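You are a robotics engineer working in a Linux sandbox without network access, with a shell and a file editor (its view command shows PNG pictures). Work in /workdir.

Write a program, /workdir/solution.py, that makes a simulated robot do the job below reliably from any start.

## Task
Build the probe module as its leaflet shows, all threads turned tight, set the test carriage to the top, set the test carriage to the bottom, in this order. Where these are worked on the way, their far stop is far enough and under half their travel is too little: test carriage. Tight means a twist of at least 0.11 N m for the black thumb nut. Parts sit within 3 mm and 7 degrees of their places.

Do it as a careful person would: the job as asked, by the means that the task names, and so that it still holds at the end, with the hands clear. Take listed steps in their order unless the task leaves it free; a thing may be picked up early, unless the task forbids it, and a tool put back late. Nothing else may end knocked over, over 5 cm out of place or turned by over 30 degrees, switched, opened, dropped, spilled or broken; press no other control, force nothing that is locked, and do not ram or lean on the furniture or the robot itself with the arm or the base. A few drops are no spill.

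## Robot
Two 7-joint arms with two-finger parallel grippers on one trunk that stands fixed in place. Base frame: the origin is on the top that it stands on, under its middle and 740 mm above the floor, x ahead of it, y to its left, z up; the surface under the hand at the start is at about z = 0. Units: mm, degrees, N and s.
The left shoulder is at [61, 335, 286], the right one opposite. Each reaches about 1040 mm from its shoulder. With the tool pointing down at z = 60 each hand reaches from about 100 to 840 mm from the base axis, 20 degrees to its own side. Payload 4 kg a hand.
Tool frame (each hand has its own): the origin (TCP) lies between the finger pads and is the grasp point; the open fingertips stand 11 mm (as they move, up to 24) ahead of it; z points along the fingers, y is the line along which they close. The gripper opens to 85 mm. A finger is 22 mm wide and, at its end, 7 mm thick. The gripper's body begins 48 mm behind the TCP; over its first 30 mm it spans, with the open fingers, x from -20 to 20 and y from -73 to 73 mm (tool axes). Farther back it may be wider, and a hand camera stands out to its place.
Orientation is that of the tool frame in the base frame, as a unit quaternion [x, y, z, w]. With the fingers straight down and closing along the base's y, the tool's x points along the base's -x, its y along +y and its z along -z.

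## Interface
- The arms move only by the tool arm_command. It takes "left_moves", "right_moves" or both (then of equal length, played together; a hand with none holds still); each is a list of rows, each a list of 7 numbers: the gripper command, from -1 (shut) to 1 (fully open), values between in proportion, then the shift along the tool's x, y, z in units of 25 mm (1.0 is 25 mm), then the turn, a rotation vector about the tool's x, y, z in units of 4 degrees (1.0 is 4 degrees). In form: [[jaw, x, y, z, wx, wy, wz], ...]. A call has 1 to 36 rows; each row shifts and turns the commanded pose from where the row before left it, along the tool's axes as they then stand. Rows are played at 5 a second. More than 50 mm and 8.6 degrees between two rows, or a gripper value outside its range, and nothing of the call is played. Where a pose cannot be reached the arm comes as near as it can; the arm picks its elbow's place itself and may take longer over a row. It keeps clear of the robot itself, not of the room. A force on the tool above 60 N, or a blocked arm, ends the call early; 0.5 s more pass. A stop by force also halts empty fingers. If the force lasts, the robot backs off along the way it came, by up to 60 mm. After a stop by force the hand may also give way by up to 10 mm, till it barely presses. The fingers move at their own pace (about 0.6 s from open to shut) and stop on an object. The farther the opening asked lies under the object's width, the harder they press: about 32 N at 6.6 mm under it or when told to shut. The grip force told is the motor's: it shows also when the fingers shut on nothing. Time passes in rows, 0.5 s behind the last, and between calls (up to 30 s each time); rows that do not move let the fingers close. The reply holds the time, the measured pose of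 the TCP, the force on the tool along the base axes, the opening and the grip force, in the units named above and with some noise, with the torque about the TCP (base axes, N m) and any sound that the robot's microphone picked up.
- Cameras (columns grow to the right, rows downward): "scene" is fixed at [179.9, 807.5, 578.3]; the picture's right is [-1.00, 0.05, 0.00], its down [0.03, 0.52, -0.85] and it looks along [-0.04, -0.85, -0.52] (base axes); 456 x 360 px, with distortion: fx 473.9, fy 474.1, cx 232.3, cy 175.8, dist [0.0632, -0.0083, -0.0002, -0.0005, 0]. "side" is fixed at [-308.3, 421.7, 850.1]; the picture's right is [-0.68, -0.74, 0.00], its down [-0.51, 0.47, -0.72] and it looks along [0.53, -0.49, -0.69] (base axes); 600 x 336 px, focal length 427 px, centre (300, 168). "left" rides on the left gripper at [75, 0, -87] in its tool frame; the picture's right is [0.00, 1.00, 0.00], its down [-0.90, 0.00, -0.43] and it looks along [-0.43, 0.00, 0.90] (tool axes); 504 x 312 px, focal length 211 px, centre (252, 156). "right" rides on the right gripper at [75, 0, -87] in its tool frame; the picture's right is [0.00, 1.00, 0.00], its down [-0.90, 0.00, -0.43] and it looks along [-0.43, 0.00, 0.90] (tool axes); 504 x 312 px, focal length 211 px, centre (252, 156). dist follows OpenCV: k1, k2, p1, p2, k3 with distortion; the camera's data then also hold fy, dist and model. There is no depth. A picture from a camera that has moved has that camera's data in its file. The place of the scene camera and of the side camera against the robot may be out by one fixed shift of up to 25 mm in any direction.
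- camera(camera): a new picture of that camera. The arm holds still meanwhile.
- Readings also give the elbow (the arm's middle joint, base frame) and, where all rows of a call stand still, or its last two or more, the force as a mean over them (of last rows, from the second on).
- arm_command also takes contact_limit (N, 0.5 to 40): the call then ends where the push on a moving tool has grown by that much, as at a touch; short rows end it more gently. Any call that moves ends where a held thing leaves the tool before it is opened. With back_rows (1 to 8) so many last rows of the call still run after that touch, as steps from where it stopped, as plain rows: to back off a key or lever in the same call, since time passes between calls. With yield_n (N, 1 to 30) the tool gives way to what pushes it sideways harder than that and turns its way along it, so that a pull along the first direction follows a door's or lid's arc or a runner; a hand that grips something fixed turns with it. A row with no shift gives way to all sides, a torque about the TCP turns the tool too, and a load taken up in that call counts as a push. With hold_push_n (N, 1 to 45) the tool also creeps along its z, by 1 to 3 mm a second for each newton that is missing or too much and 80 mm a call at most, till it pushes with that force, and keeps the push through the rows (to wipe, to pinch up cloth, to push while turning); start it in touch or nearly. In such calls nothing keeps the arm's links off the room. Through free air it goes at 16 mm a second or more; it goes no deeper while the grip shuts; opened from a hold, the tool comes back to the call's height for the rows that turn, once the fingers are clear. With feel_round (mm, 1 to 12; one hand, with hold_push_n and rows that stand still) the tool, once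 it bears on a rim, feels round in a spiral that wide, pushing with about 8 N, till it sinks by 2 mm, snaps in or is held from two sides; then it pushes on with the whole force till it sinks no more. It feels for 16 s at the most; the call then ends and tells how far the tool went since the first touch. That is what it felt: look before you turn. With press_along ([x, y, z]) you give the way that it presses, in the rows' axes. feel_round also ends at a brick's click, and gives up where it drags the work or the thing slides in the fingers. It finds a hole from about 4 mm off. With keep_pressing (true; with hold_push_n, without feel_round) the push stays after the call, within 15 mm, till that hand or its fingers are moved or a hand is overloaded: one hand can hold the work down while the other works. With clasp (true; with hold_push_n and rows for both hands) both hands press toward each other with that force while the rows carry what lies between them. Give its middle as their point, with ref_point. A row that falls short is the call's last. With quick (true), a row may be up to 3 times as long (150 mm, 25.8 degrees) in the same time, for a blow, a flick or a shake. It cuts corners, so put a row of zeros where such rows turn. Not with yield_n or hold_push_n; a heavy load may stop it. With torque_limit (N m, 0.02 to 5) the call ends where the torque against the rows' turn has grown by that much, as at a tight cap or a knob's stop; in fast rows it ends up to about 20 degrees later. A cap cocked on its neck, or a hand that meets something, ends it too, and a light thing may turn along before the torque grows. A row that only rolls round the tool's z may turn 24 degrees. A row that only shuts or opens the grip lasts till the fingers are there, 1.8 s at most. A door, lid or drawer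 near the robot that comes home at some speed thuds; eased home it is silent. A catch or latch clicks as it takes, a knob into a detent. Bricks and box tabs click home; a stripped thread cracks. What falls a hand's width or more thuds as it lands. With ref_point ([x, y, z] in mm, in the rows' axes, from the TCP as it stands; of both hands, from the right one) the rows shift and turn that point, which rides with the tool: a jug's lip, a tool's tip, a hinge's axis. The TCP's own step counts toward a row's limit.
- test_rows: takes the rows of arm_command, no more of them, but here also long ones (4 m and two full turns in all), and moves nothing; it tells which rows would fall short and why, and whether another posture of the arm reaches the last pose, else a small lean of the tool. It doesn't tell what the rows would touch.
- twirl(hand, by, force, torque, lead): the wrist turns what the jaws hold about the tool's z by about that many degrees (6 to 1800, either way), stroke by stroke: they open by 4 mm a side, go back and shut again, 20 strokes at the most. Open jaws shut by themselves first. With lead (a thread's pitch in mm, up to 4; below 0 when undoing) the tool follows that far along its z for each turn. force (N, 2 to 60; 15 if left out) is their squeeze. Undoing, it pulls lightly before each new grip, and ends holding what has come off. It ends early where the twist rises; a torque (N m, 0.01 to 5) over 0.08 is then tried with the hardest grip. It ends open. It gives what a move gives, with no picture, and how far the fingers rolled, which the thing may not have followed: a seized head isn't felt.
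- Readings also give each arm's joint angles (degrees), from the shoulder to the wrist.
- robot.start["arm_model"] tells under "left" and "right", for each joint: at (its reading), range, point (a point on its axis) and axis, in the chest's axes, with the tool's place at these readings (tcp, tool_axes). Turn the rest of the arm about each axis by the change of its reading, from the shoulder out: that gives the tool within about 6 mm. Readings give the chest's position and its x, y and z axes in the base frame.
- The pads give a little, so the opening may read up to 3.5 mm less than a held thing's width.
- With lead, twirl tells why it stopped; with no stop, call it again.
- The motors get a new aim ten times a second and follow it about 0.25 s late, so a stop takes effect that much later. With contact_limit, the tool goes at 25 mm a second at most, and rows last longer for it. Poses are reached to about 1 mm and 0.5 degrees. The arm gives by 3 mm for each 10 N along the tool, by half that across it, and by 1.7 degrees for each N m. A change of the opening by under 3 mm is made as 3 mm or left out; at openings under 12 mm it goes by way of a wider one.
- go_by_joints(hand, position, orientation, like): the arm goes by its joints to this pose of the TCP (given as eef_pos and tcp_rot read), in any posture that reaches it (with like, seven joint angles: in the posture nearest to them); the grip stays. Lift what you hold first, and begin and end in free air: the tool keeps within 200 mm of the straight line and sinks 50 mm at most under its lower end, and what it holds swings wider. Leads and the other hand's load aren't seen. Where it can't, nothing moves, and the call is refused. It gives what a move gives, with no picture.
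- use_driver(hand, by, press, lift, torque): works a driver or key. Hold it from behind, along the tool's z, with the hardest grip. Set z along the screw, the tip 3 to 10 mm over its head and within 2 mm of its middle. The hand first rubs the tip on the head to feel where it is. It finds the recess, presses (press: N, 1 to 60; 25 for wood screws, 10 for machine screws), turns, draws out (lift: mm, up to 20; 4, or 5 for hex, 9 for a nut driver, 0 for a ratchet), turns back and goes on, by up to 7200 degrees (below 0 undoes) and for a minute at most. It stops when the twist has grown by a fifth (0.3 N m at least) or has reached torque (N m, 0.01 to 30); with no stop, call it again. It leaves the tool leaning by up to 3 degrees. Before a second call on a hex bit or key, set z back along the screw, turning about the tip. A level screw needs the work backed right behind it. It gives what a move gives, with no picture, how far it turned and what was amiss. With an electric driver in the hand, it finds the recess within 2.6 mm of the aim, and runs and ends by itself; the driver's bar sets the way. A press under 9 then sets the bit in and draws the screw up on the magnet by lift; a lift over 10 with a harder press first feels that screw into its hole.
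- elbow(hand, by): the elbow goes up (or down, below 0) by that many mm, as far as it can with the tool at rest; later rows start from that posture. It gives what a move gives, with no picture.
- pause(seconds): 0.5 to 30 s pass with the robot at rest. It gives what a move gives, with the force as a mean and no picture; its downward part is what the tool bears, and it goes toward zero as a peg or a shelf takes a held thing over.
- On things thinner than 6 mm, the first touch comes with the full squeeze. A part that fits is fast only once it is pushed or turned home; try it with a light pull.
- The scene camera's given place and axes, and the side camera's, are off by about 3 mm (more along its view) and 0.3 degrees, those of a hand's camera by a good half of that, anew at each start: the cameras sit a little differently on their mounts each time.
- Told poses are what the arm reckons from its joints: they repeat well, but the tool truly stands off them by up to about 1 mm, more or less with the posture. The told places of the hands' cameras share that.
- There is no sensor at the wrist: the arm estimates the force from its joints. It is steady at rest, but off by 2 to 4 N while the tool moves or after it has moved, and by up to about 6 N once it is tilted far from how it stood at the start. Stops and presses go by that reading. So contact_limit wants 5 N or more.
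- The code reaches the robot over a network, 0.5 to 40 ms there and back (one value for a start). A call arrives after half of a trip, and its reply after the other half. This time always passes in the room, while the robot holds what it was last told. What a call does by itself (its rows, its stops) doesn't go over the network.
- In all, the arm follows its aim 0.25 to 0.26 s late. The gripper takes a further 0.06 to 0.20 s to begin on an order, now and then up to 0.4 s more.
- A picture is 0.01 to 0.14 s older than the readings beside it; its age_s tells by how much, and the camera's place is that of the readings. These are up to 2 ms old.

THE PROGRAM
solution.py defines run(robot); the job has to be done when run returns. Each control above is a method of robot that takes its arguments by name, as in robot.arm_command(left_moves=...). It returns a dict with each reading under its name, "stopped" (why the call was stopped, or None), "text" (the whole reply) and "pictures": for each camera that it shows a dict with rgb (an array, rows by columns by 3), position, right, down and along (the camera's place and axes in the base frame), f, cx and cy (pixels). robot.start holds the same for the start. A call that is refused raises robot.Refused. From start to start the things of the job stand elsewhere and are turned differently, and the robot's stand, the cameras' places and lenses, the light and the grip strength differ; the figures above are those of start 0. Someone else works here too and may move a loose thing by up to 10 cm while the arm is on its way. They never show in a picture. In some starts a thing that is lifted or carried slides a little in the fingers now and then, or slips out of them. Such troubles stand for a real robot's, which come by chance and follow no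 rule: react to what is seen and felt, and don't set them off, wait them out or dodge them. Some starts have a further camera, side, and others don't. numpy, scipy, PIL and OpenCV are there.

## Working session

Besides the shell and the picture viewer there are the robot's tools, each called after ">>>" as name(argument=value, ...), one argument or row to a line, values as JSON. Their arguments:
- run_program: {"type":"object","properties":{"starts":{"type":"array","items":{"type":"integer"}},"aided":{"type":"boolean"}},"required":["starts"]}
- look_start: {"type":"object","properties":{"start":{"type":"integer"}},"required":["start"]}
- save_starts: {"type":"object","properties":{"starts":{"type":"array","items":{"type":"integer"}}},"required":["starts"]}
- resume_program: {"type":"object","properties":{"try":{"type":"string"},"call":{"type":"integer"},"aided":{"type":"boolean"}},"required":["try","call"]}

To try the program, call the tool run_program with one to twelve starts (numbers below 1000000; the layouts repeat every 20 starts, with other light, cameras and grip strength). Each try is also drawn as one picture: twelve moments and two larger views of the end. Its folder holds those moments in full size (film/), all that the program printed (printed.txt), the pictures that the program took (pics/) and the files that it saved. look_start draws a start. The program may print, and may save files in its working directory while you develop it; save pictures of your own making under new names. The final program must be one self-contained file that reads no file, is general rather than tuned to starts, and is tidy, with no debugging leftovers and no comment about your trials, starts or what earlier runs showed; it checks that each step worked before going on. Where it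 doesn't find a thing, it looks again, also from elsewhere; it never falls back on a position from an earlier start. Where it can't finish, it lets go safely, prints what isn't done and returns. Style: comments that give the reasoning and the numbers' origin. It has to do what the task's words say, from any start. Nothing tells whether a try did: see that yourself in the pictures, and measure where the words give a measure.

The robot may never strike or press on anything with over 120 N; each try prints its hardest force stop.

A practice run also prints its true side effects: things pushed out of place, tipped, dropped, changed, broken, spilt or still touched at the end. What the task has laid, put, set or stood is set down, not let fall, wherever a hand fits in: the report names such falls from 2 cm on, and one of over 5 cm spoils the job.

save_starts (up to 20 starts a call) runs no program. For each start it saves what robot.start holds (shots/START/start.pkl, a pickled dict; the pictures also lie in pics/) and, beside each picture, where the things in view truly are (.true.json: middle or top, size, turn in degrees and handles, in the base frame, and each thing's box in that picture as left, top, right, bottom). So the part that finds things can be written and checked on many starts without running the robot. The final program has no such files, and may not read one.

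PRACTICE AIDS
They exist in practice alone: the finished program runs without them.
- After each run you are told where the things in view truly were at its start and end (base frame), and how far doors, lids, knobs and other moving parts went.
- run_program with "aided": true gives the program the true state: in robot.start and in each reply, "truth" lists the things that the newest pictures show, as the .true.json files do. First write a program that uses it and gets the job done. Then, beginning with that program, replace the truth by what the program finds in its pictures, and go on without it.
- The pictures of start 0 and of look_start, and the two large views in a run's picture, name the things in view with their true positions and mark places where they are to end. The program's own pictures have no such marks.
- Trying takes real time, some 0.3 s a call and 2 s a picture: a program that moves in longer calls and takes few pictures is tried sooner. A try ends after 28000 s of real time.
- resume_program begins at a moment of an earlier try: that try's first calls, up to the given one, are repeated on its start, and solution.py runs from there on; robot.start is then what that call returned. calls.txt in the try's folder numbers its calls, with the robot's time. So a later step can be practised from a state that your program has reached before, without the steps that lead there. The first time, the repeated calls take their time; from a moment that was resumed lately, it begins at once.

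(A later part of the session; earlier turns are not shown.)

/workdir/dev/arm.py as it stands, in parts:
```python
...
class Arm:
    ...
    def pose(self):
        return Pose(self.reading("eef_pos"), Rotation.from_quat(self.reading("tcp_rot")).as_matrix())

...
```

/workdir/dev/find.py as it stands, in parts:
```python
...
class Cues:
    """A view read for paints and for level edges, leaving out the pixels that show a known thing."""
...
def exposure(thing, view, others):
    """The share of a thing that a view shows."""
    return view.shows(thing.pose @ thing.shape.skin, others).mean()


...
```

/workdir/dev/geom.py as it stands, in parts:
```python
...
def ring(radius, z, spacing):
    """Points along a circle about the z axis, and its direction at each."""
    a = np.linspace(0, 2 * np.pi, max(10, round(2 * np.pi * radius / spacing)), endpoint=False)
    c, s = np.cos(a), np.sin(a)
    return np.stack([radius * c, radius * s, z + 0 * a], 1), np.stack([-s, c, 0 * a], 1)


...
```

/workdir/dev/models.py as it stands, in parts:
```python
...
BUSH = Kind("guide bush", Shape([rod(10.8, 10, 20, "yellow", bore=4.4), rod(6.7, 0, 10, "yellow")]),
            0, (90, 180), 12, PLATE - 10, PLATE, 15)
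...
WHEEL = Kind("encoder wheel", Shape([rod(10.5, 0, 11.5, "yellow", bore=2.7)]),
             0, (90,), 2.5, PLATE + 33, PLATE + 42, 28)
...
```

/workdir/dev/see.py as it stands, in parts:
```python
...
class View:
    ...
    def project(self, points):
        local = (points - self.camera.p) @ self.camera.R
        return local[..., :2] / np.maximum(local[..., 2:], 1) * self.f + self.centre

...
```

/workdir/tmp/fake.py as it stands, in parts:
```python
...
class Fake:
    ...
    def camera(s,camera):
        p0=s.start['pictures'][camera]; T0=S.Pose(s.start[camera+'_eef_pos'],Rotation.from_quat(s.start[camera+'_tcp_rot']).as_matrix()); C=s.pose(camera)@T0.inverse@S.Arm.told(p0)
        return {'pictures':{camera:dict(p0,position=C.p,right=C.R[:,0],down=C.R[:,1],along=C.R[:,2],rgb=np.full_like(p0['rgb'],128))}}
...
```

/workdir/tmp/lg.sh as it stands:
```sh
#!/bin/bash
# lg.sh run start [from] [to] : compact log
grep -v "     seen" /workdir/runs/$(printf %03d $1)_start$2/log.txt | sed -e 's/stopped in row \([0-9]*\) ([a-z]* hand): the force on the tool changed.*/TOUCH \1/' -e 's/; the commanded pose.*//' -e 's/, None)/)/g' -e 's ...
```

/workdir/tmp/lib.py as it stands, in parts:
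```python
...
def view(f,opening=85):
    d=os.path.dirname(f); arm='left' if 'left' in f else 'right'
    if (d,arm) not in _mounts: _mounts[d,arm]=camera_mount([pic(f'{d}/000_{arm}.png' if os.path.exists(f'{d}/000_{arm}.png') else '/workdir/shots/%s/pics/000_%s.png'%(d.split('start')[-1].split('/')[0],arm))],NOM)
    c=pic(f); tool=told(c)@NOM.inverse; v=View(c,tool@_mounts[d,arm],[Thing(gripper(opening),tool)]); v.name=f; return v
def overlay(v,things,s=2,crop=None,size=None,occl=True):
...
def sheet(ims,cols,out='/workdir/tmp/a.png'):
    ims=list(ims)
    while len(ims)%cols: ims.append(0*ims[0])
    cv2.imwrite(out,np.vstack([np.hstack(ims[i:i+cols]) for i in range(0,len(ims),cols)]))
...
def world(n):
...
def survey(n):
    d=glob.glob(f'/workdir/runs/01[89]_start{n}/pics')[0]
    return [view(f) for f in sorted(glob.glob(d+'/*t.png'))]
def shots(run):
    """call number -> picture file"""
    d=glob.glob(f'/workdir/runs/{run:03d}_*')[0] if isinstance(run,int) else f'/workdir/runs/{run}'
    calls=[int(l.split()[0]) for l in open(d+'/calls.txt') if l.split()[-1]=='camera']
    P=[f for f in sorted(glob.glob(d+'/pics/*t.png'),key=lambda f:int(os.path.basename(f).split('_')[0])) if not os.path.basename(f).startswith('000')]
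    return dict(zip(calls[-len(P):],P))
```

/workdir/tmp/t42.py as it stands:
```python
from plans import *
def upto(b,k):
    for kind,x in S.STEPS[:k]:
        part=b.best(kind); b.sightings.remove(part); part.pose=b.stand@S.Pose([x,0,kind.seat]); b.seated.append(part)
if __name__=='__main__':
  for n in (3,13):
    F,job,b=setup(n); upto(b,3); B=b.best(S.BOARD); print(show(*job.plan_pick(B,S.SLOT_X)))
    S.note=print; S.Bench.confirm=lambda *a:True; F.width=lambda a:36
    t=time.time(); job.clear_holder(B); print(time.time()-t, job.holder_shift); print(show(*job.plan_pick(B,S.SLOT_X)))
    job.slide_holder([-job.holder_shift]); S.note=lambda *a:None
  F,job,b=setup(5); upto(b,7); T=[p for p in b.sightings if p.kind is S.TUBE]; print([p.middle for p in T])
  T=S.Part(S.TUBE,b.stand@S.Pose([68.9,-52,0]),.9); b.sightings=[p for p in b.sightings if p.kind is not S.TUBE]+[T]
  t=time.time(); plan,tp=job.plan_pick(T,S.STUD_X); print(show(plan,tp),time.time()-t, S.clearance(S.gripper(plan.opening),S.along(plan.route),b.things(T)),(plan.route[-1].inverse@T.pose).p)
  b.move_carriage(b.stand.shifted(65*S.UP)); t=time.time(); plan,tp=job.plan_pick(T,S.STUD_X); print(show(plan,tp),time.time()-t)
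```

```bash
cd /workdir && for r in runs/02[0-5]_*; do echo $r; grep -h " near " $r/log.txt | head -1 | cut -c1-150;  grep -h "  shut" $r/log.txt | head -1 | cut -c1-100; done; W=200; grep -n "seen \(guide\|encoder\)" runs/025_start12/log.txt | cut -c1-120 | head -50
```

```text
runs/020_start0
[ 122.4   39 #40]   near [ 0.2 -0.2 -0.2] 0.87 [ 92.1 115.8  10. ] 0.0 -0.0 [([92.0, 116.0, 10.0], 0, -79.0, None)]
[ 127.0   40 #43]   shut 21.6 31.0 [-0.  -0.2 -0.1] [-0.3 -0.2  1.3]
runs/021_start0
[ 122.0   35 #40]   near [0.1 0.  0.2] 0.86 [ 92.  115.8  10.1] 0.0 0.0 [([92.0, 116.0, 10.0], 0, -79.0, None)]
[ 126.6   35 #43]   shut 21.9 31.9 [-0.   0.1 -0. ] [-0.9 -0.2  0.4]
runs/021_start10
[ 156.6   57 #48]   near [ 0.2 -0.1 -0.5] 0.87 [462.2 151.4   9.1] 0.0 -0.0 [([462.0, 151.0, 10.0], 0, -166.0, None)]
[ 161.4   57 #51]   shut 21.2 38.9 [-0.2 -0.  -0.4] [-1.5 -0.5 -0.7]
runs/022_start0
[ 122.2   35 #40]   near [ 0.2  0.1 -0.5] 0.87 [ 92.2 115.9   9.1] 0.0 -0.0 [([92.0, 116.0, 10.0], 0, -79.0, None)]
[ 127.1   35 #43]   shut 21.6 31.7 [ 0.4 -0.   0.1] [ 0.  -0.7  1.3]
runs/022_start10
[ 134.6   45 #44]   near [-0.4  0.1 -0.4] 0.86 [462.5 150.4   8.9] 0.0 -0.0 [([462.0, 151.0, 10.0], 0, -166.0, None)]
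[ 139.4   45 #47]   shut 22.1 38.5 [0.1 0.1 0.4] [-1.   2.   0.8]
runs/023_start0
[ 121.9   35 #40]   near [0.1 0.  0. ] 0.85 [ 92.3 115.7   9.8] 0.0 0.0 [([92.0, 116.0, 10.0], 0, -79.0, None)]
[ 127.0   35 #43]   shut 21.9 31.5 [ 0.  -0.  -0.4] [-0.7 -1.   0.4]
runs/023_start10
[ 134.5   44 #44]   near [-0.2 -0.  -0.3] 0.85 [462.5 150.6   8.7] 0.0 -0.0 [([462.0, 151.0, 10.0], 0, -166.0, None)]
[ 139.4   44 #47]   shut 22.1 38.5 [-0.  -0.2  0.2] [-0.9  2.2  0.5]
runs/024_start0
[ 122.5   42 #40]   near 0.86 [0.09 0.11 0.8  0.06 0.21] [0.88] [ 91.6 115.8  10. ] 0.0 -0.0 [([92.0, 116.0, 10.0], 0, -79.0, None)]
[ 127.6   42 #43]   shut 21.6 31.8 [-0.3 -0.2 -0.1] [0.3 1.2 1.5]
runs/024_start10
[ 140.4   61 #42]   near 0.87 [0.08 0.12 0.83 0.09 0.23] [0.86] [461.8 151.4  10. ] 0.0 -0.0 [([462.0, 151.0, 10.0], 0, -166.0, None)]
[ 145.8   61 #45]   shut 21.2 38.7 [-0.3 -0.3 -0.1] [ 1.1 -1.1 -1.5]
runs/025_start0
[ 121.4   37 #40]   near 0.86 [0.08 0.11 0.8  0.07 0.22] [0.84] [ 92.6 115.4  10. ] 0.0 -0.0 [([92.0, 116.0, 10.0], 0, -79.0, None)]
[ 126.4   37 #43]   shut 21.9 31.7 [ 0.4 -0.3 -0.1] [-0.1  0.4  1.3]
runs/025_start12
[ 123.8   55 #40]   near 0.82 [0.08 0.1  0.79 0.09 0.22] [0.77] [257.9 -47.6  10. ] 0.0 -0.0 [([259.0, -47.0, 10.0], 0, -135.0, None)]
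[ 129.1   55 #43]   shut 0.0 24.8 [-0.4 -0.3 -0.4] [ 0.3  1.2 -0.9]
8:[ 120.3   53 #38]      seen guide bush [258.4 -47.7  10. ] 0 0 0.87 True
9:[ 120.3   53 #38]      seen guide bush [283.1 -92.7  10. ] 0 0 0.77 True
10:[ 120.3   53 #38]      seen guide bush [258.4 -47.7  10. ] 0 0 0.87 True
11:[ 120.3   53 #38]      seen guide bush [283.1 -93.2  10. ] 0 0 0.77 True
12:[ 120.3   53 #38]      seen guide bush [260.7 -46.4  11.2] 88 -173 0.25 True
13:[ 120.3   53 #38]      seen guide bush [260.9 -46.3  10. ] 180 0 0.73 True
14:[ 120.3   53 #38]      seen guide bush [286.3 -93.6  10. ] 180 0 0.68 True
17:[ 120.3   54 #38]      seen encoder wheel [260.4 -46.4   5.8] 0 0 0.82 True
18:[ 120.3   54 #38]      seen encoder wheel [285.9 -93.4   5.7] 0 0 0.84 True
19:[ 120.3   54 #38]      seen encoder wheel [260.6 -46.6   5.8] 0 0 0.82 True
20:[ 120.3   54 #38]      seen encoder wheel [285.9 -93.4   5.7] 0 0 0.84 True
29:[ 135.8   55 #48]      seen guide bush [284.6 -93.4  10. ] 0 0 0.79 True
30:[ 135.8   55 #48]      seen guide bush [284.6 -93.4  10. ] 0 0 0.79 True
31:[ 135.8   55 #48]      seen guide bush [282.   12.9  10. ] 0 0 0.82 False
32:[ 135.8   56 #48]      seen guide bush [284.8 -94.1  10.3] 93 122 0.27 True
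33:[ 135.8   56 #48]      seen guide bush [286.5 -93.7  10. ] 180 0 0.76 True
34:[ 135.8   56 #48]      seen guide bush [284.1  16.7  10. ] 180 0 0.63 False
39:[ 135.8   56 #48]      seen encoder wheel [285.9 -93.8   5.7] 0 0 0.87 True
40:[ 135.8   56 #48]      seen encoder wheel [285.9 -93.8   5.7] 0 0 0.87 True
41:[ 135.8   56 #48]      seen encoder wheel [284.1  16.5   5.8] 0 0 0.78 False
50:[ 145.9   61 #52]      seen guide bush [282.9 -93.   10. ] 0 0 0.71 True
51:[ 145.9   61 #52]      seen guide bush [281.3  13.5  10. ] 0 0 0.78 True
52:[ 145.9   61 #52]      seen guide bush [281.3  13.5  10. ] 0 0 0.78 True
53:[ 145.9   61 #52]      seen guide bush [283.2 -93.9  10. ] 0 0 0.71 True
54:[ 145.9   61 #52]      seen guide bush [284.2  15.9  10.2] 93 -121 0.28 True
55:[ 145.9   61 #52]      seen guide bush [283.6  17.8  10. ] 180 0 0.54 True
56:[ 145.9   61 #52]      seen guide bush [285.9 -93.2  10. ] 180 0 0.51 True
59:[ 145.9   61 #52]      seen encoder wheel [285.5 -93.4   5.8] 0 0 0.79 True
60:[ 145.9   61 #52]      seen encoder wheel [283.9  18.    5.8] 0 0 0.74 True
61:[ 145.9   61 #52]      seen encoder wheel [283.4  17.5   5.8] 0 0 0.72 True
62:[ 145.9   61 #52]      seen encoder wheel [285.5 -93.4   5.8] 0 0 0.79 True
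73:[ 168.2   66 #64]      seen guide bush [280.8 -87.7  10. ] 0 0 0.56 True
74:[ 168.2   66 #64]      seen guide bush [280.5 -86.8  10. ] 0 0 0.53 True
77:[ 168.2   66 #64]      seen encoder wheel [287.3 -93.6   5.7] 0 0 0.81 True
78:[ 168.2   66 #64]      seen encoder wheel [287.4 -93.6   5.7] 0 0 0.81 True
84:[ 181.7   68 #73]      seen guide bush [283.2 -90.8  10. ] 0 0 0.73 True
85:[ 181.7   68 #73]      seen guide bush [185.5 -65.2  10. ] 0 -120 0.85 True
86:[ 181.7   68 #73]      seen guide bush [185.5 -65.2  10. ] 0 0 0.85 True
87:[ 181.7   68 #73]      seen guide bush [283.3 -90.9  10. ] 0 0 0.73 True
88:[ 181.7   68 #73]      seen guide bush [287.1 -94.9  10.9] 89 135 0.33 True
89:[ 181.7   68 #73]      seen guide bush [186.2 -68.2  10. ] 180 0 0.67 True
90:[ 181.7   68 #73]      seen guide bush [286.4 -92.7  10. ] 180 0 0.6 True
93:[ 181.7   68 #73]      seen encoder wheel [287.3 -93.5   5.7] 0 0 0.8 True
94:[ 181.7   68 #73]      seen encoder wheel [287.3 -93.6   5.7] 0 0 0.81 True
95:[ 181.7   68 #73]      seen encoder wheel [186.2 -67.8   5.8] 0 0 0.81 True
198:[ 385.4   83 #215]      seen encoder wheel [286.  -93.1   5.7] 0 0 0.87 True
199:[ 385.4   83 #215]      seen encoder wheel [286.  -93.1   5.7] 0 0 0.87 True
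200:[ 385.4   83 #215]      seen encoder wheel [285.  -93.9  10.2] 91 35 0.35 True
```

```bash
cd /workdir/tmp && export OMP_NUM_THREADS=1 OPENBLAS_NUM_THREADS=1 && cat > t50.py <<'E'
from lib import *
ims=[]
for run,n,calls in (('025_start12',12,(38,40,215,217)),('025_start0',0,(38,40,None,None)),('024_start10',10,(40,42,None,None))):
    S=shots(run); W=world(n)
    L=open(f'/workdir/runs/{run}/log.txt').read().splitlines()
    import re
    wl=[int(re.search(r'#(\d+)',l).group(1)) for l in L if 'PLAN encoder' in l][-1]
    calls=calls[:2]+(wl,wl+2)
    for c,K in zip(calls,(BUSH,BUSH,WHEEL,WHEEL)):
        v=view(S[c]); p=[q for q in W['parts'] if q.kind is K][0]
        ims.append(overlay(v,[],crop=p,size=260))
        cu=Cues(v,[]); pts=p.pose@(ring(7,p.shape.skin[:,2].max(),2)[0]); x,y=v.project(pts).round().astype(int).T
        print(run,K.name,np.median(cu.hue[y,x]).round(1),np.median(cu.saturation[y,x]).round(2),np.median(cu.light[y,x]).round(2))
sheet(ims,4)
E
python t50.py
```

```text
025_start12 guide bush 41.9 0.76 0.78
025_start12 guide bush 41.4 0.76 0.73
025_start12 encoder wheel 37.7 0.77 0.83
025_start12 encoder wheel 37.8 0.83 0.71
025_start0 guide bush 44.0 0.75 1.03
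025_start0 guide bush 42.5 0.79 0.78
025_start0 encoder wheel 39.6 0.85 0.85
025_start0 encoder wheel 39.0 0.88 0.8
024_start10 guide bush 42.1 0.76 0.74
024_start10 guide bush 41.8 0.79 0.69
024_start10 encoder wheel 38.0 0.85 0.79
024_start10 encoder wheel 38.4 0.88 0.71
```

View /workdir/tmp/a.png

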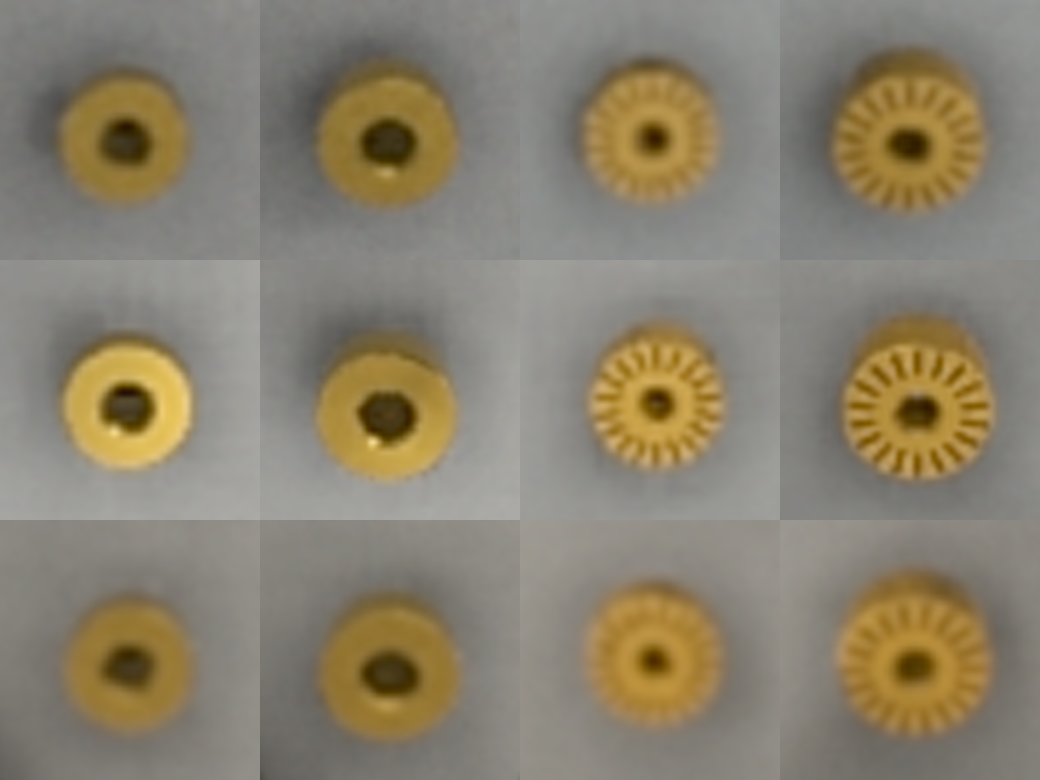

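```bash
cd /workdir/tmp && export OMP_NUM_THREADS=1 OPENBLAS_NUM_THREADS=1 && cat > t51.py <<'E'
from lib import *
for n in range(20):
    W=world(n); V=survey(n); out={}
    for K in (BUSH,WHEEL):
        p=[q for q in W['parts'] if q.kind is K][0]; H=[];S=[]
        others=W['fixed']+[q for q in W['parts'] if q is not p]
        for v in V:
            if exposure(p,v,others)<.9 or np.linalg.norm(v.camera.p-p.middle)>520: continue
            cu=Cues(v,W['fixed']); pts=p.pose@(ring(7,p.shape.skin[:,2].max(),2)[0]); x,y=v.project(pts).round().astype(int).T
            H.append(np.median(cu.hue[y,x])); S.append(np.median(cu.saturation[y,x]))
        out[K.name]=(np.round([min(H),np.median(H),max(H)],1),np.round(np.median(S),2),len(H)) if H else None
    print(n,*out.values())
E
python t51.py
```

```text
0 (array([40.6, 43.5, 43.9], dtype=float32), np.float32(0.64), 3) (array([35.9, 38.1, 39.2], dtype=float32), np.float32(0.66), 10)
1 (array([40.1, 41. , 43. ], dtype=float32), np.float32(0.68), 7) (array([35.8, 37.4, 37.7], dtype=float32), np.float32(0.56), 6)
2 (array([40.2, 40.9, 41.6], dtype=float32), np.float32(0.63), 7) (array([35.6, 37.4, 37.9], dtype=float32), np.float32(0.68), 4)
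3 (array([40.4, 41.6, 43.5], dtype=float32), np.float32(0.69), 7) (array([37.5, 38. , 38.4], dtype=float32), np.float32(0.73), 4)
4 (array([40. , 41.7, 43.9], dtype=float32), np.float32(0.71), 7) (array([36.5, 37.7, 38.1], dtype=float32), np.float32(0.65), 5)
5 (array([40.1, 41.3, 41.9], dtype=float32), np.float32(0.66), 4) None
6 (array([40.3, 40.6, 42.7], dtype=float32), np.float32(0.59), 7) (array([35.8, 37.1, 38.2], dtype=float32), np.float32(0.64), 10)
7 (array([40.2, 41.6, 53.6], dtype=float32), np.float32(0.69), 8) (array([36.7, 37.5, 38.6], dtype=float32), np.float32(0.68), 9)
8 (array([40. , 42.1, 43.5], dtype=float32), np.float32(0.73), 7) (array([36.7, 37.6, 38.1], dtype=float32), np.float32(0.67), 5)
9 (array([40.2, 40.7, 41.9], dtype=float32), np.float32(0.65), 4) (array([37. , 37.7, 37.7], dtype=float32), np.float32(0.72), 4)
10 (array([40.1, 41.3, 41.7], dtype=float32), np.float32(0.64), 6) (array([36.4, 37.7, 38.8], dtype=float32), np.float32(0.69), 6)
11 (array([40.7, 41.6, 42.3], dtype=float32), np.float32(0.67), 10) (array([38., 38., 38.], dtype=float32), np.float32(0.65), 1)
12 (array([39.3, 41.5, 43.4], dtype=float32), np.float32(0.64), 8) (array([35.3, 37.4, 38.5], dtype=float32), np.float32(0.68), 9)
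13 (array([41.1, 42. , 42.8], dtype=float32), np.float32(0.68), 9) (array([36.5, 37.8, 38.9], dtype=float32), np.float32(0.67), 6)
14 (array([38.6, 42.5, 44.2], dtype=float32), np.float32(0.72), 6) (array([37.2, 37.9, 38.3], dtype=float32), np.float32(0.74), 4)
15 (array([39.7, 41.1, 42.1], dtype=float32), np.float32(0.66), 6) (array([36.5, 37.5, 38.4], dtype=float32), np.float32(0.66), 9)
16 (array([41.2, 41.2, 41.2], dtype=float32), np.float32(0.67), 1) (array([35.4, 36.7, 38.5], dtype=float32), np.float32(0.67), 5)
17 (array([38.3, 39.7, 41.8], dtype=float32), np.float32(0.66), 8) None
18 (array([38.8, 40.6, 42.5], dtype=float32), np.float32(0.72), 7) (array([36.3, 36.9, 38.1], dtype=float32), np.float32(0.69), 8)
19 None (array([35.2, 36.5, 38. ], dtype=float32), np.float32(0.59), 3)
```

```bash
cd /workdir/tmp && cat plans.py fake.py | cut -c1-240; ls -t *.py | head -20; grep -l "sight{" *.py
```

```text
# plans for every part of every layout, with the module built as far as it is at that step
import sys,time
args=sys.argv[1:]; sys.argv=sys.argv[:1]
from fake import *
from t15 import truth
np.set_printoptions(precision=1,suppress=True,linewidth=170)
S.note=lambda *a:None
NAMES={'brass guide bush':S.BUSH,'red probe plunger':S.PLUNGER,'blue coil spring':S.SPRING,'green sensor board':S.BOARD,'small square motor':S.MOTOR,'spacer tube':S.TUBE,'white module cover':S.COVER,'yellow encoder wheel':S.WHEEL,'black thu
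def setup(n):
    F=Fake(n); job=S.Job(F); b=job.bench; T=truth(n); get=lambda k:[t for t in T if t['name']==k]
    c=get('test carriage')[0]['centre']; b.stand=S.Pose([round((c[0]-69.7)/5)*5,c[1]+2,0]); l=get('probe module leaflet')[0]
    b.carriage=S.Thing(S.CARRIAGE,b.stand)
    b.fixed+=[S.Thing(S.COLUMN,b.stand),S.Thing(S.WALL,b.stand),S.Thing(S.LEAFLET,S.Pose([*l['centre'][:2],0],S.turn(S.UP,l['yaw']+90.))@S.Pose([-96.5,0,0]))]
    for k,K in NAMES.items():
        for t in get(k):
            p=S.Part(K,S.Pose([*t['centre'][:2],max(0,t['foot_top_z'][0]) if t.get('tilt',0)<5 and 'foot_top_z' in t else 0],S.turn(S.UP,t['yaw']+(90. if K in(S.COVER,S.BOARD) else 0.))),.8); p.t=t
            if t.get('tilt',0)>20: p.pose=S.Pose([*t['centre'][:2],0],S.turn(S.UP,0.))@S.resting(K,K.rests[0]); print('lying',n,t)
            b.sightings.append(p)
    B=[p for p in b.sightings if p.kind is S.BOARD][0]
    h=[t for t in T if 'holder' in t['name'] or 'rack' in t['name'] or 'tray' in t['name']]
    H=B.pose
    if h and ((H@np.array([-44.,0,0]))[:2]-h[0]['centre'][:2])@((H@np.array([-44.,0,0]))[:2]-h[0]['centre'][:2])>900: H=B.pose=H.turned(180.)
    b.sightings.append(S.Part(S.HOLDER,H,.8))
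    for a in job.arms:
        p,R=a.chain.forward(S.PARKED)[:2]; F.put(a.name,S.Pose(p[0],R[0]),S.PARKED.copy()); a.aim=S.Pose(p[0],R[0])
    job.link.readings=F.r
    return F,job,b
def show(plan,tipped): return f'{plan.arm.name} yaw {plan.route[-1].yaw:.0f} lean {180-plan.route[-1].tilt:.0f} open {plan.opening} cost {plan.cost:.1f} tipped {tipped}' if plan else 'NONE'
if __name__=='__main__':
  for n in map(int,args):
    F,job,b=setup(n)
    for kind,x in S.STEPS:
        part=b.best(kind)
        if not part: print(n,kind.name,'missing'); continue
        t=time.process_time(); plan,tipped=job.plan_pick(part,x); t=time.process_time()-t
        msg=show(plan,tipped)
        if not plan or tipped is not None or plan.cost>14 or t>6:
            if not plan:
                b.move_carriage(b.carriage.pose.shifted(65*S.UP)); t2=time.process_time(); msg+=' | raised: '+show(*job.plan_pick(part,x))+' %.0fs'%(time.process_time()-t2); b.move_carriage(b.stand)
            print(n,kind.name,(b.stand.inverse@part.middle).round(),msg,'%.0fs'%t,flush=True)
        b.sightings.remove(part); part.pose=b.stand@S.Pose([x,0,kind.seat if kind is not S.NUT else S.NUT_TIGHT]); b.seated.append(part)
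# kinematic stand-in for the robot: checks planning code without the simulator
import pickle,numpy as np,sys,time,copy
from scipy.spatial.transform import Rotation
sys.path.insert(0,'/workdir'); import solution as S
VERB=len(sys.argv)>1
class Fake:
    class Refused(Exception): pass
    def __init__(s,n):
        s.start=pickle.load(open(f'/workdir/shots/{n}/start.pkl','rb')); s.r=dict(s.start); s.width=None
        s.ch={a:S.Chain(s.start['arm_model'][a],np.array(s.start['chest position'])) for a in('left','right')}
    def pose(s,a): return S.Pose(s.r[a+'_eef_pos'],Rotation.from_quat(s.r[a+'_tcp_rot']).as_matrix())
    def put(s,a,P,q):
        s.r=dict(s.r); s.r[a+'_eef_pos']=P.p; s.r[a+'_tcp_rot']=Rotation.from_matrix(P.R).as_quat(); s.r[a+'_joint angles']=q
        rg=s.ch[a].range
        if ((q<rg[:,0])|(q>rg[:,1])).any(): print('  !!! joint limit',a,q.round())
    def arm_command(s,left_moves=None,right_moves=None,**k):
        for a,rows in(('left',left_moves),('right',right_moves)):
            if rows is None: continue
            assert 1<=len(rows)<=36
            P=s.pose(a); q=np.array(s.r[a+'_joint angles'],float)
            for r in rows:
                r=np.array(r); assert np.linalg.norm(r[1:4])<=2 and -1<=r[0]<=1 and (np.linalg.norm(r[4:])<=2.15 or (abs(r[6])<=6 and not r[1:6].round(6).any())),r
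                P=P@S.Pose(r[1:4]*25,S.turn(r[4:],4.)); q=s.ch[a].settle(q,P.p,P.R)[0][0]
            s.put(a,P,q); s.r[a+'_gripper_width']=max((r[0]+1)*42.5,(s.width or (lambda a:15))(a) if r[0]==-1 else 0); s.r['time']+=len(rows)*.2+.5
        return s.r
    def go_by_joints(s,hand,position,orientation,like):
        if VERB: print("   joints",hand,np.round(s.r[hand+"_joint angles"]),"->",np.round(like),np.round(position))
        dq=np.abs(np.array(like)-s.r[hand+'_joint angles']).max()
        s.put(hand,S.Pose(position,Rotation.from_quat(orientation).as_matrix()),np.array(like)); s.r['time']+=dq/20+1; return s.r
    def pause(s,seconds): return s.r
    def camera(s,camera):
        p0=s.start['pictures'][camera]; T0=S.Pose(s.start[camera+'_eef_pos'],Rotation.from_quat(s.start[camera+'_tcp_rot']).as_matrix()); C=s.pose(camera)@T0.inverse@S.Arm.told(p0)
        return {'pictures':{camera:dict(p0,position=C.p,right=C.R[:,0],down=C.R[:,1],along=C.R[:,2],rgb=np.full_like(p0['rgb'],128))}}
if __name__=='__main__':
    S.refine=lambda t,*a,**k:(t.pose,1.)
    t=time.time(); S.run(Fake(int(__import__("os").environ.get("N",0)))); print(time.time()-t)
t51.py
t50.py
t45.py
t46.py
t44.py
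t43.py
t42.py
t41.py
t40.py
plans.py
t39.py
t38.py
job_024.py
t37.py
t36.py
t35.py
t34.py
t33.py
t32.py
t31.py
t26.py
```

```bash
cd /workdir/tmp && cat t26.py t46.py t45.py | cut -c1-260
```

```text
from lib import *
import resource
cv2.setNumThreads(1)
for n in map(int,sys.argv[1:]):
    W=world(n); V=survey(n); T=truth(n); t0=time.time()
    B=Bench(W['fixed'][2:3]+W['fixed'][5:]); B.find_stand(V); t1=time.time(); B.update(V,REACHED); pickle.dump([(p.kind.name,p.pose.p,p.pose.R,p.score) for p in B.sightings],open(f'sight{n}.pkl','wb'))
    L=B.loose; out=[]; cnt={}
    for p in L:
        if p.kind is STRANGER: continue
        cnt[p.kind.name]=cnt.get(p.kind.name,0)+1
        d=[np.linalg.norm((p.middle-x['centre'])[:2]) for x in T]; i=int(np.argmin(d)); ok=(NAMES.get(T[i]['name']) is p.kind or p.kind is HOLDER) and d[i]<5
        spare=cnt[p.kind.name]>B.wanted(p.kind)
        if not ok or spare or p.pose.tilt>3 or p.score<.36 or (p.kind is BOARD and abs(wrap(p.pose.yaw-W['holder'].yaw))>5): out.append(f"{'' if ok else 'FALSE '}{'spare ' if spare else ''}{p.kind.name} {p.middle.round().astype(int).tolist()} t{p.pose.tilt:.0f
    miss=[k.name for k in NAMES.values() if cnt.get(k.name,0)<B.wanted(k)]
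    print(n,(B.stand.p-W['S'].p).round(1),len(B.fixed),'strangers',sum(p.kind is STRANGER for p in L),'MISS',miss,out,round(t1-t0),round(time.time()-t1),'s',resource.getrusage(0).ru_maxrss//1000,flush=True)
from t42 import *
F,job,b=setup(0); upto(b,9)
for x in (49,-49):
  for dz in (-6,0,20,25,40):
    print(x,dz,' '.join('%d:%.0f'%(y,S.clearance(S.gripper(27),[S.Pose(b.stand@np.array([x,0,122+3+S.fingertip(19.4)+dz]),S.pointing(y))],b.fixed)[0]) for y in np.arange(-180,180,15.)))
from t42 import *
S.Job.sight_stand=lambda *a:None
F,job,b=setup(5); upto(b,5); S.note=print;  F.width=lambda a:16
job.move_carriage(65)
for n in (0,12):
    F,job,b=setup(n); upto(b,9); F.width=lambda a:19.5
    for x in(49,-49):
        nut=S.Part(S.NUT,b.stand@S.Pose([x,0,S.NUT.seat])); b.seated.append(nut)
        S.note=lambda *a:(print(*a) if 'stroke' not in a[0] else 0); t=time.time(); job.tighten(nut,x); print(time.time()-t,F.r['time'])
```

```bash
cd /workdir && W=170 tmp/lg.sh 25 12 | grep "in hand\|PLACE\|grip " | sed -e 's/true.*//' | cut -c1-120 | head -90
```

```text
157#58] in hand 0.53 [-0.5 0.1 0. ] 0.0 0.56 [-2.2 0.1 2.7] 0.4 0.6 w 22.0 
157#58] grip [-0.5 0.1 0. ]
160#61] in hand 0.69 [-0.1 0. 0. ] -0.0 0.69 [-2.1 0. 3.1] 0.1 0.75 w 22.0 
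168#64] in hand 0.68 [-0.1 -0. 0. ] -0.0 0.68 [-2.2 -0. 3.3] 0.2 0.72 w 22.0 
190#79] in hand 0.53 [0.8 0. -0. ] -0.0 0.58 [1.3 -0. -1.1] -1.3 0.6 w 21.2 
190#79] grip [0.8 0. -0. ]
193#82] in hand 0.65 [0.3 -0.1 -0. ] -0.0 0.68 [-1.3 -0. 1. ] -2.6 0.71 w 21.2 
193#82] PLACE guide bush yaw 0 cost 7.7 [50. 32. 0. 86. -0. 62. 130.]
200#85] in hand 0.47 [-0.5 0. 0. ] 0.0 0.5 [-1.1 0. 1.2] 1.4 0.53 w 21.2 
201#87] in hand 0.54 [0. -0. 0.] -0.0 0.54 [-1.5 0. 1.4] -2.4 0.61 w 21.2 
230#106] in hand 0.24 [1.5 0.1 0. ] -0.0 0.24 [-2.2 0.1 4.5] 0.0 0.31 w 17.6 
230#106] grip [1.5 0.1 0. ]
234#109] in hand 0.4 [-1.2 0.1 0. ] -0.0 0.44 [-3.6 0.1 3.9] -0.3 0.5 w 17.6 
234#109] PLACE plunger yaw 0 cost 5.2 [50. 31. 0. 84. -0. 65. 130.]
238#113] in hand 0.19 [-1.3 -0.1 0. ] -0.0 0.24 [-3.2 -0. 2.9] -0.3 0.27 w 17.6 
239#115] in hand 0.13 [-0.9 -0.2 0. ] 0.0 0.21 [-2.9 -0. 4.3] 1.2 0.24 w 17.6 
271#135] in hand 0.01 [1.9 -0. 0. ] 0.0 0.34 [0.7 -0. 2.3] 1.5 0.38 w 12.0 
271#135] grip [1.9 -0. 0. ]
274#138] in hand 0.28 [0.7 0.1 0. ] -0.0 0.31 [-2. -0. 3.4] -1.2 0.4 w 12.0 
274#138] PLACE spring yaw 0 cost 1.2 [50. 32. 0. 87. -0. 61. 130.]
279#142] in hand 0.41 [-0.1 0. 0. ] -0.0 0.42 [-2.1 0. 3.6] 1.0 0.47 w 12.0 
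280#144] in hand 0.32 [-0.2 0. 0. ] 0.0 0.33 [-1.9 0. 3. ] -1.4 0.37 w 12.0 
308#163] in hand 0.33 [-0.5 0. 0. ] -0.0 0.33 [-2.3 0. 2.3] 0.0 0.38 w 36.0 
308#163] grip [-0.5 0. -0. ]
312#166] in hand 0.57 [0.4 -0. -0. ] 0.0 0.64 [-0.9 -0. 2.6] 1.5 0.61 w 36.0 
312#166] PLACE sensor board yaw 0 cost 1.0 [50. 32. 0. 86. -0. 62. 130.]
316#169] in hand 0.41 [1. 0. 0.] -0.0 0.51 [-0. 0.1 1.5] 0.1 0.52 w 36.0 
317#171] in hand 0.38 [0.4 -0.1 0. ] 0.0 0.4 [-1. -0. 2.5] -0.5 0.46 w 36.0 
354#193] in hand 0.61 [-0.4 0.1 0. ] -0.0 0.61 [0.3 0.1 -0.8] 1.8 0.62 w 27.9 
354#193] grip [-0.4 0. 0. ]
358#196] in hand 0.64 [0.6 0. 0. ] -0.0 0.64 [0. 0. 0.2] 0.2 0.64 w 27.9 
358#196] PLACE motor yaw 0 cost 1.7 [47. 18. 0. 111. -0. 52. 133.]
362#199] in hand 0.68 [-0. -0.1 -0. ] 0.0 0.68 [0.1 -0.1 -0.1] 0.1 0.68 w 27.9 
363#201] in hand 0.62 [-0. -0.1 -0. ] 0.0 0.63 [0.7 -0.1 -0.9] 0.4 0.64 w 27.9 
392#221] in hand 0.6 [-0.2 -0.1 0. ] -0.0 0.61 [-1.6 0.1 1.6] -1.8 0.63 w 20.8 
392#221] grip [-0.2 -0.1 0. ]
396#224] in hand 0.56 [-0.6 -0. 0. ] -0.0 0.59 [-2.2 0.1 2.9] 1.5 0.65 w 20.8 
396#224] PLACE encoder wheel yaw 0 cost 1.9 [47. 19. 0. 112. -0. 50. 133.]
400#227] in hand 0.48 [-0.1 0.1 0. ] -0.0 0.49 [-1.2 0.1 1.9] 1.2 0.52 w 20.8 
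401#229] in hand 0.43 [-0.7 0. -0. ] -0.0 0.5 [-0.6 0. 0. ] 2.5 0.52 w 20.8 
444#259] in hand 0.46 [-0.9 0.1 0. ] -0.0 0.62 [-1.6 0.1 1. ] 0.1 0.61 w 14.8 
444#259] grip [-0.9 0.1 0. ]
448#262] in hand 0.45 [-0. -0.1 0. ] 0.0 0.44 [-1.4 -0. 2.6] 0.7 0.45 w 14.8 
448#262] PLACE spacer tube yaw 0 cost 1.5 [58. 10. 0. 118. 18. 45. 110.]
452#265] in hand 0.59 [0.2 -0. -0. ] -0.0 0.59 [0.2 -0. -0. ] -0.0 0.59 w 14.8 
453#267] in hand 0.64 [0.4 0. 0. ] -0.0 0.65 [0.6 0.1 -1.5] -1.7 0.66 w 14.8 
484#287] in hand 0.48 [-0.8 0.1 -0. ] -0.0 0.48 [0.8 -0. -1.4] 0.2 0.53 w 14.8 
484#287] grip [-0.8 0.1 -0. ]
487#290] in hand 0.66 [0.3 -0.1 0. ] -0.0 0.7 [-0.7 -0.1 2.3] 0.6 0.65 w 14.8 
487#290] PLACE spacer tube yaw 0 cost 1.6 [41. 21. 0. 100. -0. 59. 139.]
493#294] in hand 0.34 [0.7 -0.1 -0. ] -0.0 0.43 [0.3 -0.1 -0.1] -0.6 0.44 w 14.8 
494#296] in hand 0.48 [0.8 0.1 -0. ] -0.0 0.53 [1.3 0. -1.6] -0.8 0.53 w 14.8 
533#318] in hand 0.61 [0.8 0.1 0. ] -0.0 0.72 [0.7 -0.1 1.1] -0.1 0.74 w 56.0 
533#318] grip [0.8 0.1 0. ]
537#321] in hand 0.68 [-0. 0.1 0. ] 0.0 0.65 [-0.1 -0.2 1.2] -0.1 0.74 w 56.0 
537#321] PLACE cover yaw 0 cost 2.6 [50. 31. 0. 84. -0. 65. 130.]
544#325] in hand 0.72 [0. 0.1 0. ] -0.0 0.72 [-0. -0. 1.2] 0.0 0.78 w 56.0 
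545#327] in hand 0.68 [-0. 0. 0.] -0.0 0.67 [-0.1 -0. 1.2] -0.0 0.75 w 56.0 
578#348] in hand 0.17 [1.5 -0. 0. ] 0.0 0.36 [3.4 -0. -2.1] 1.0 0.4 w 19.6 
578#348] grip [1.5 -0. -0. ]
582#351] in hand 0.35 [0.2 0. 0. ] 0.0 0.36 [-4.9 0. 6.2] 0.4 0.42 w 19.6 
582#351] PLACE thumb nut yaw 0 cost 0.9 [56. 28. 0. 95. -0. 56. 124.]
585#354] in hand 0.31 [0.2 0. 0. ] 0.0 0.31 [-4.6 0.1 5.8] -0.3 0.39 w 19.6 
587#356] in hand 0.21 [0.1 -0. 0. ] 0.0 0.19 [-2.9 -0. 3.8] 1.4 0.24 w 19.6 
800#442] in hand 0.14 [-3.7 -0. -0. ] 0.0 0.28 [-0.3 -0.1 -4.3] -0.7 0.34 w 20.0 
800#442] grip [3.2 -0. 0. ]
803#445] in hand 0.3 [-1.9 -0.1 0. ] -0.0 0.46 [-6.6 0.1 7.2] 2.6 0.68 w 20.0 
808#449] in hand 0.35 [-1.8 -0. 0. ] -0.0 0.54 [-5.8 0.1 6.1] 2.9 0.71 w 20.0 
831#464] in hand 0.49 [-0.3 0. 0. ] 0.0 0.51 [-3.5 0. 3.9] -0.6 0.53 w 19.2 
831#464] grip [-0.3 0. 0. ]
834#467] in hand 0.39 [-0.6 -0. 0. ] 0.0 0.39 [-4.7 -0.1 5.7] 0.0 0.56 w 19.2 
834#467] PLACE thumb nut yaw 135 cost 3.0 [50. 33. 0. 87. -0. 60. -95.]
839#470] in hand 0.51 [-0.5 0. 0. ] 0.0 0.53 [-4.1 -0. 5. ] -0.4 0.63 w 19.2 
840#472] in hand 0.42 [-0.4 0.1 0. ] 0.0 0.46 [-4. -0. 4.8] 0.1 0.55 w 19.2 
```

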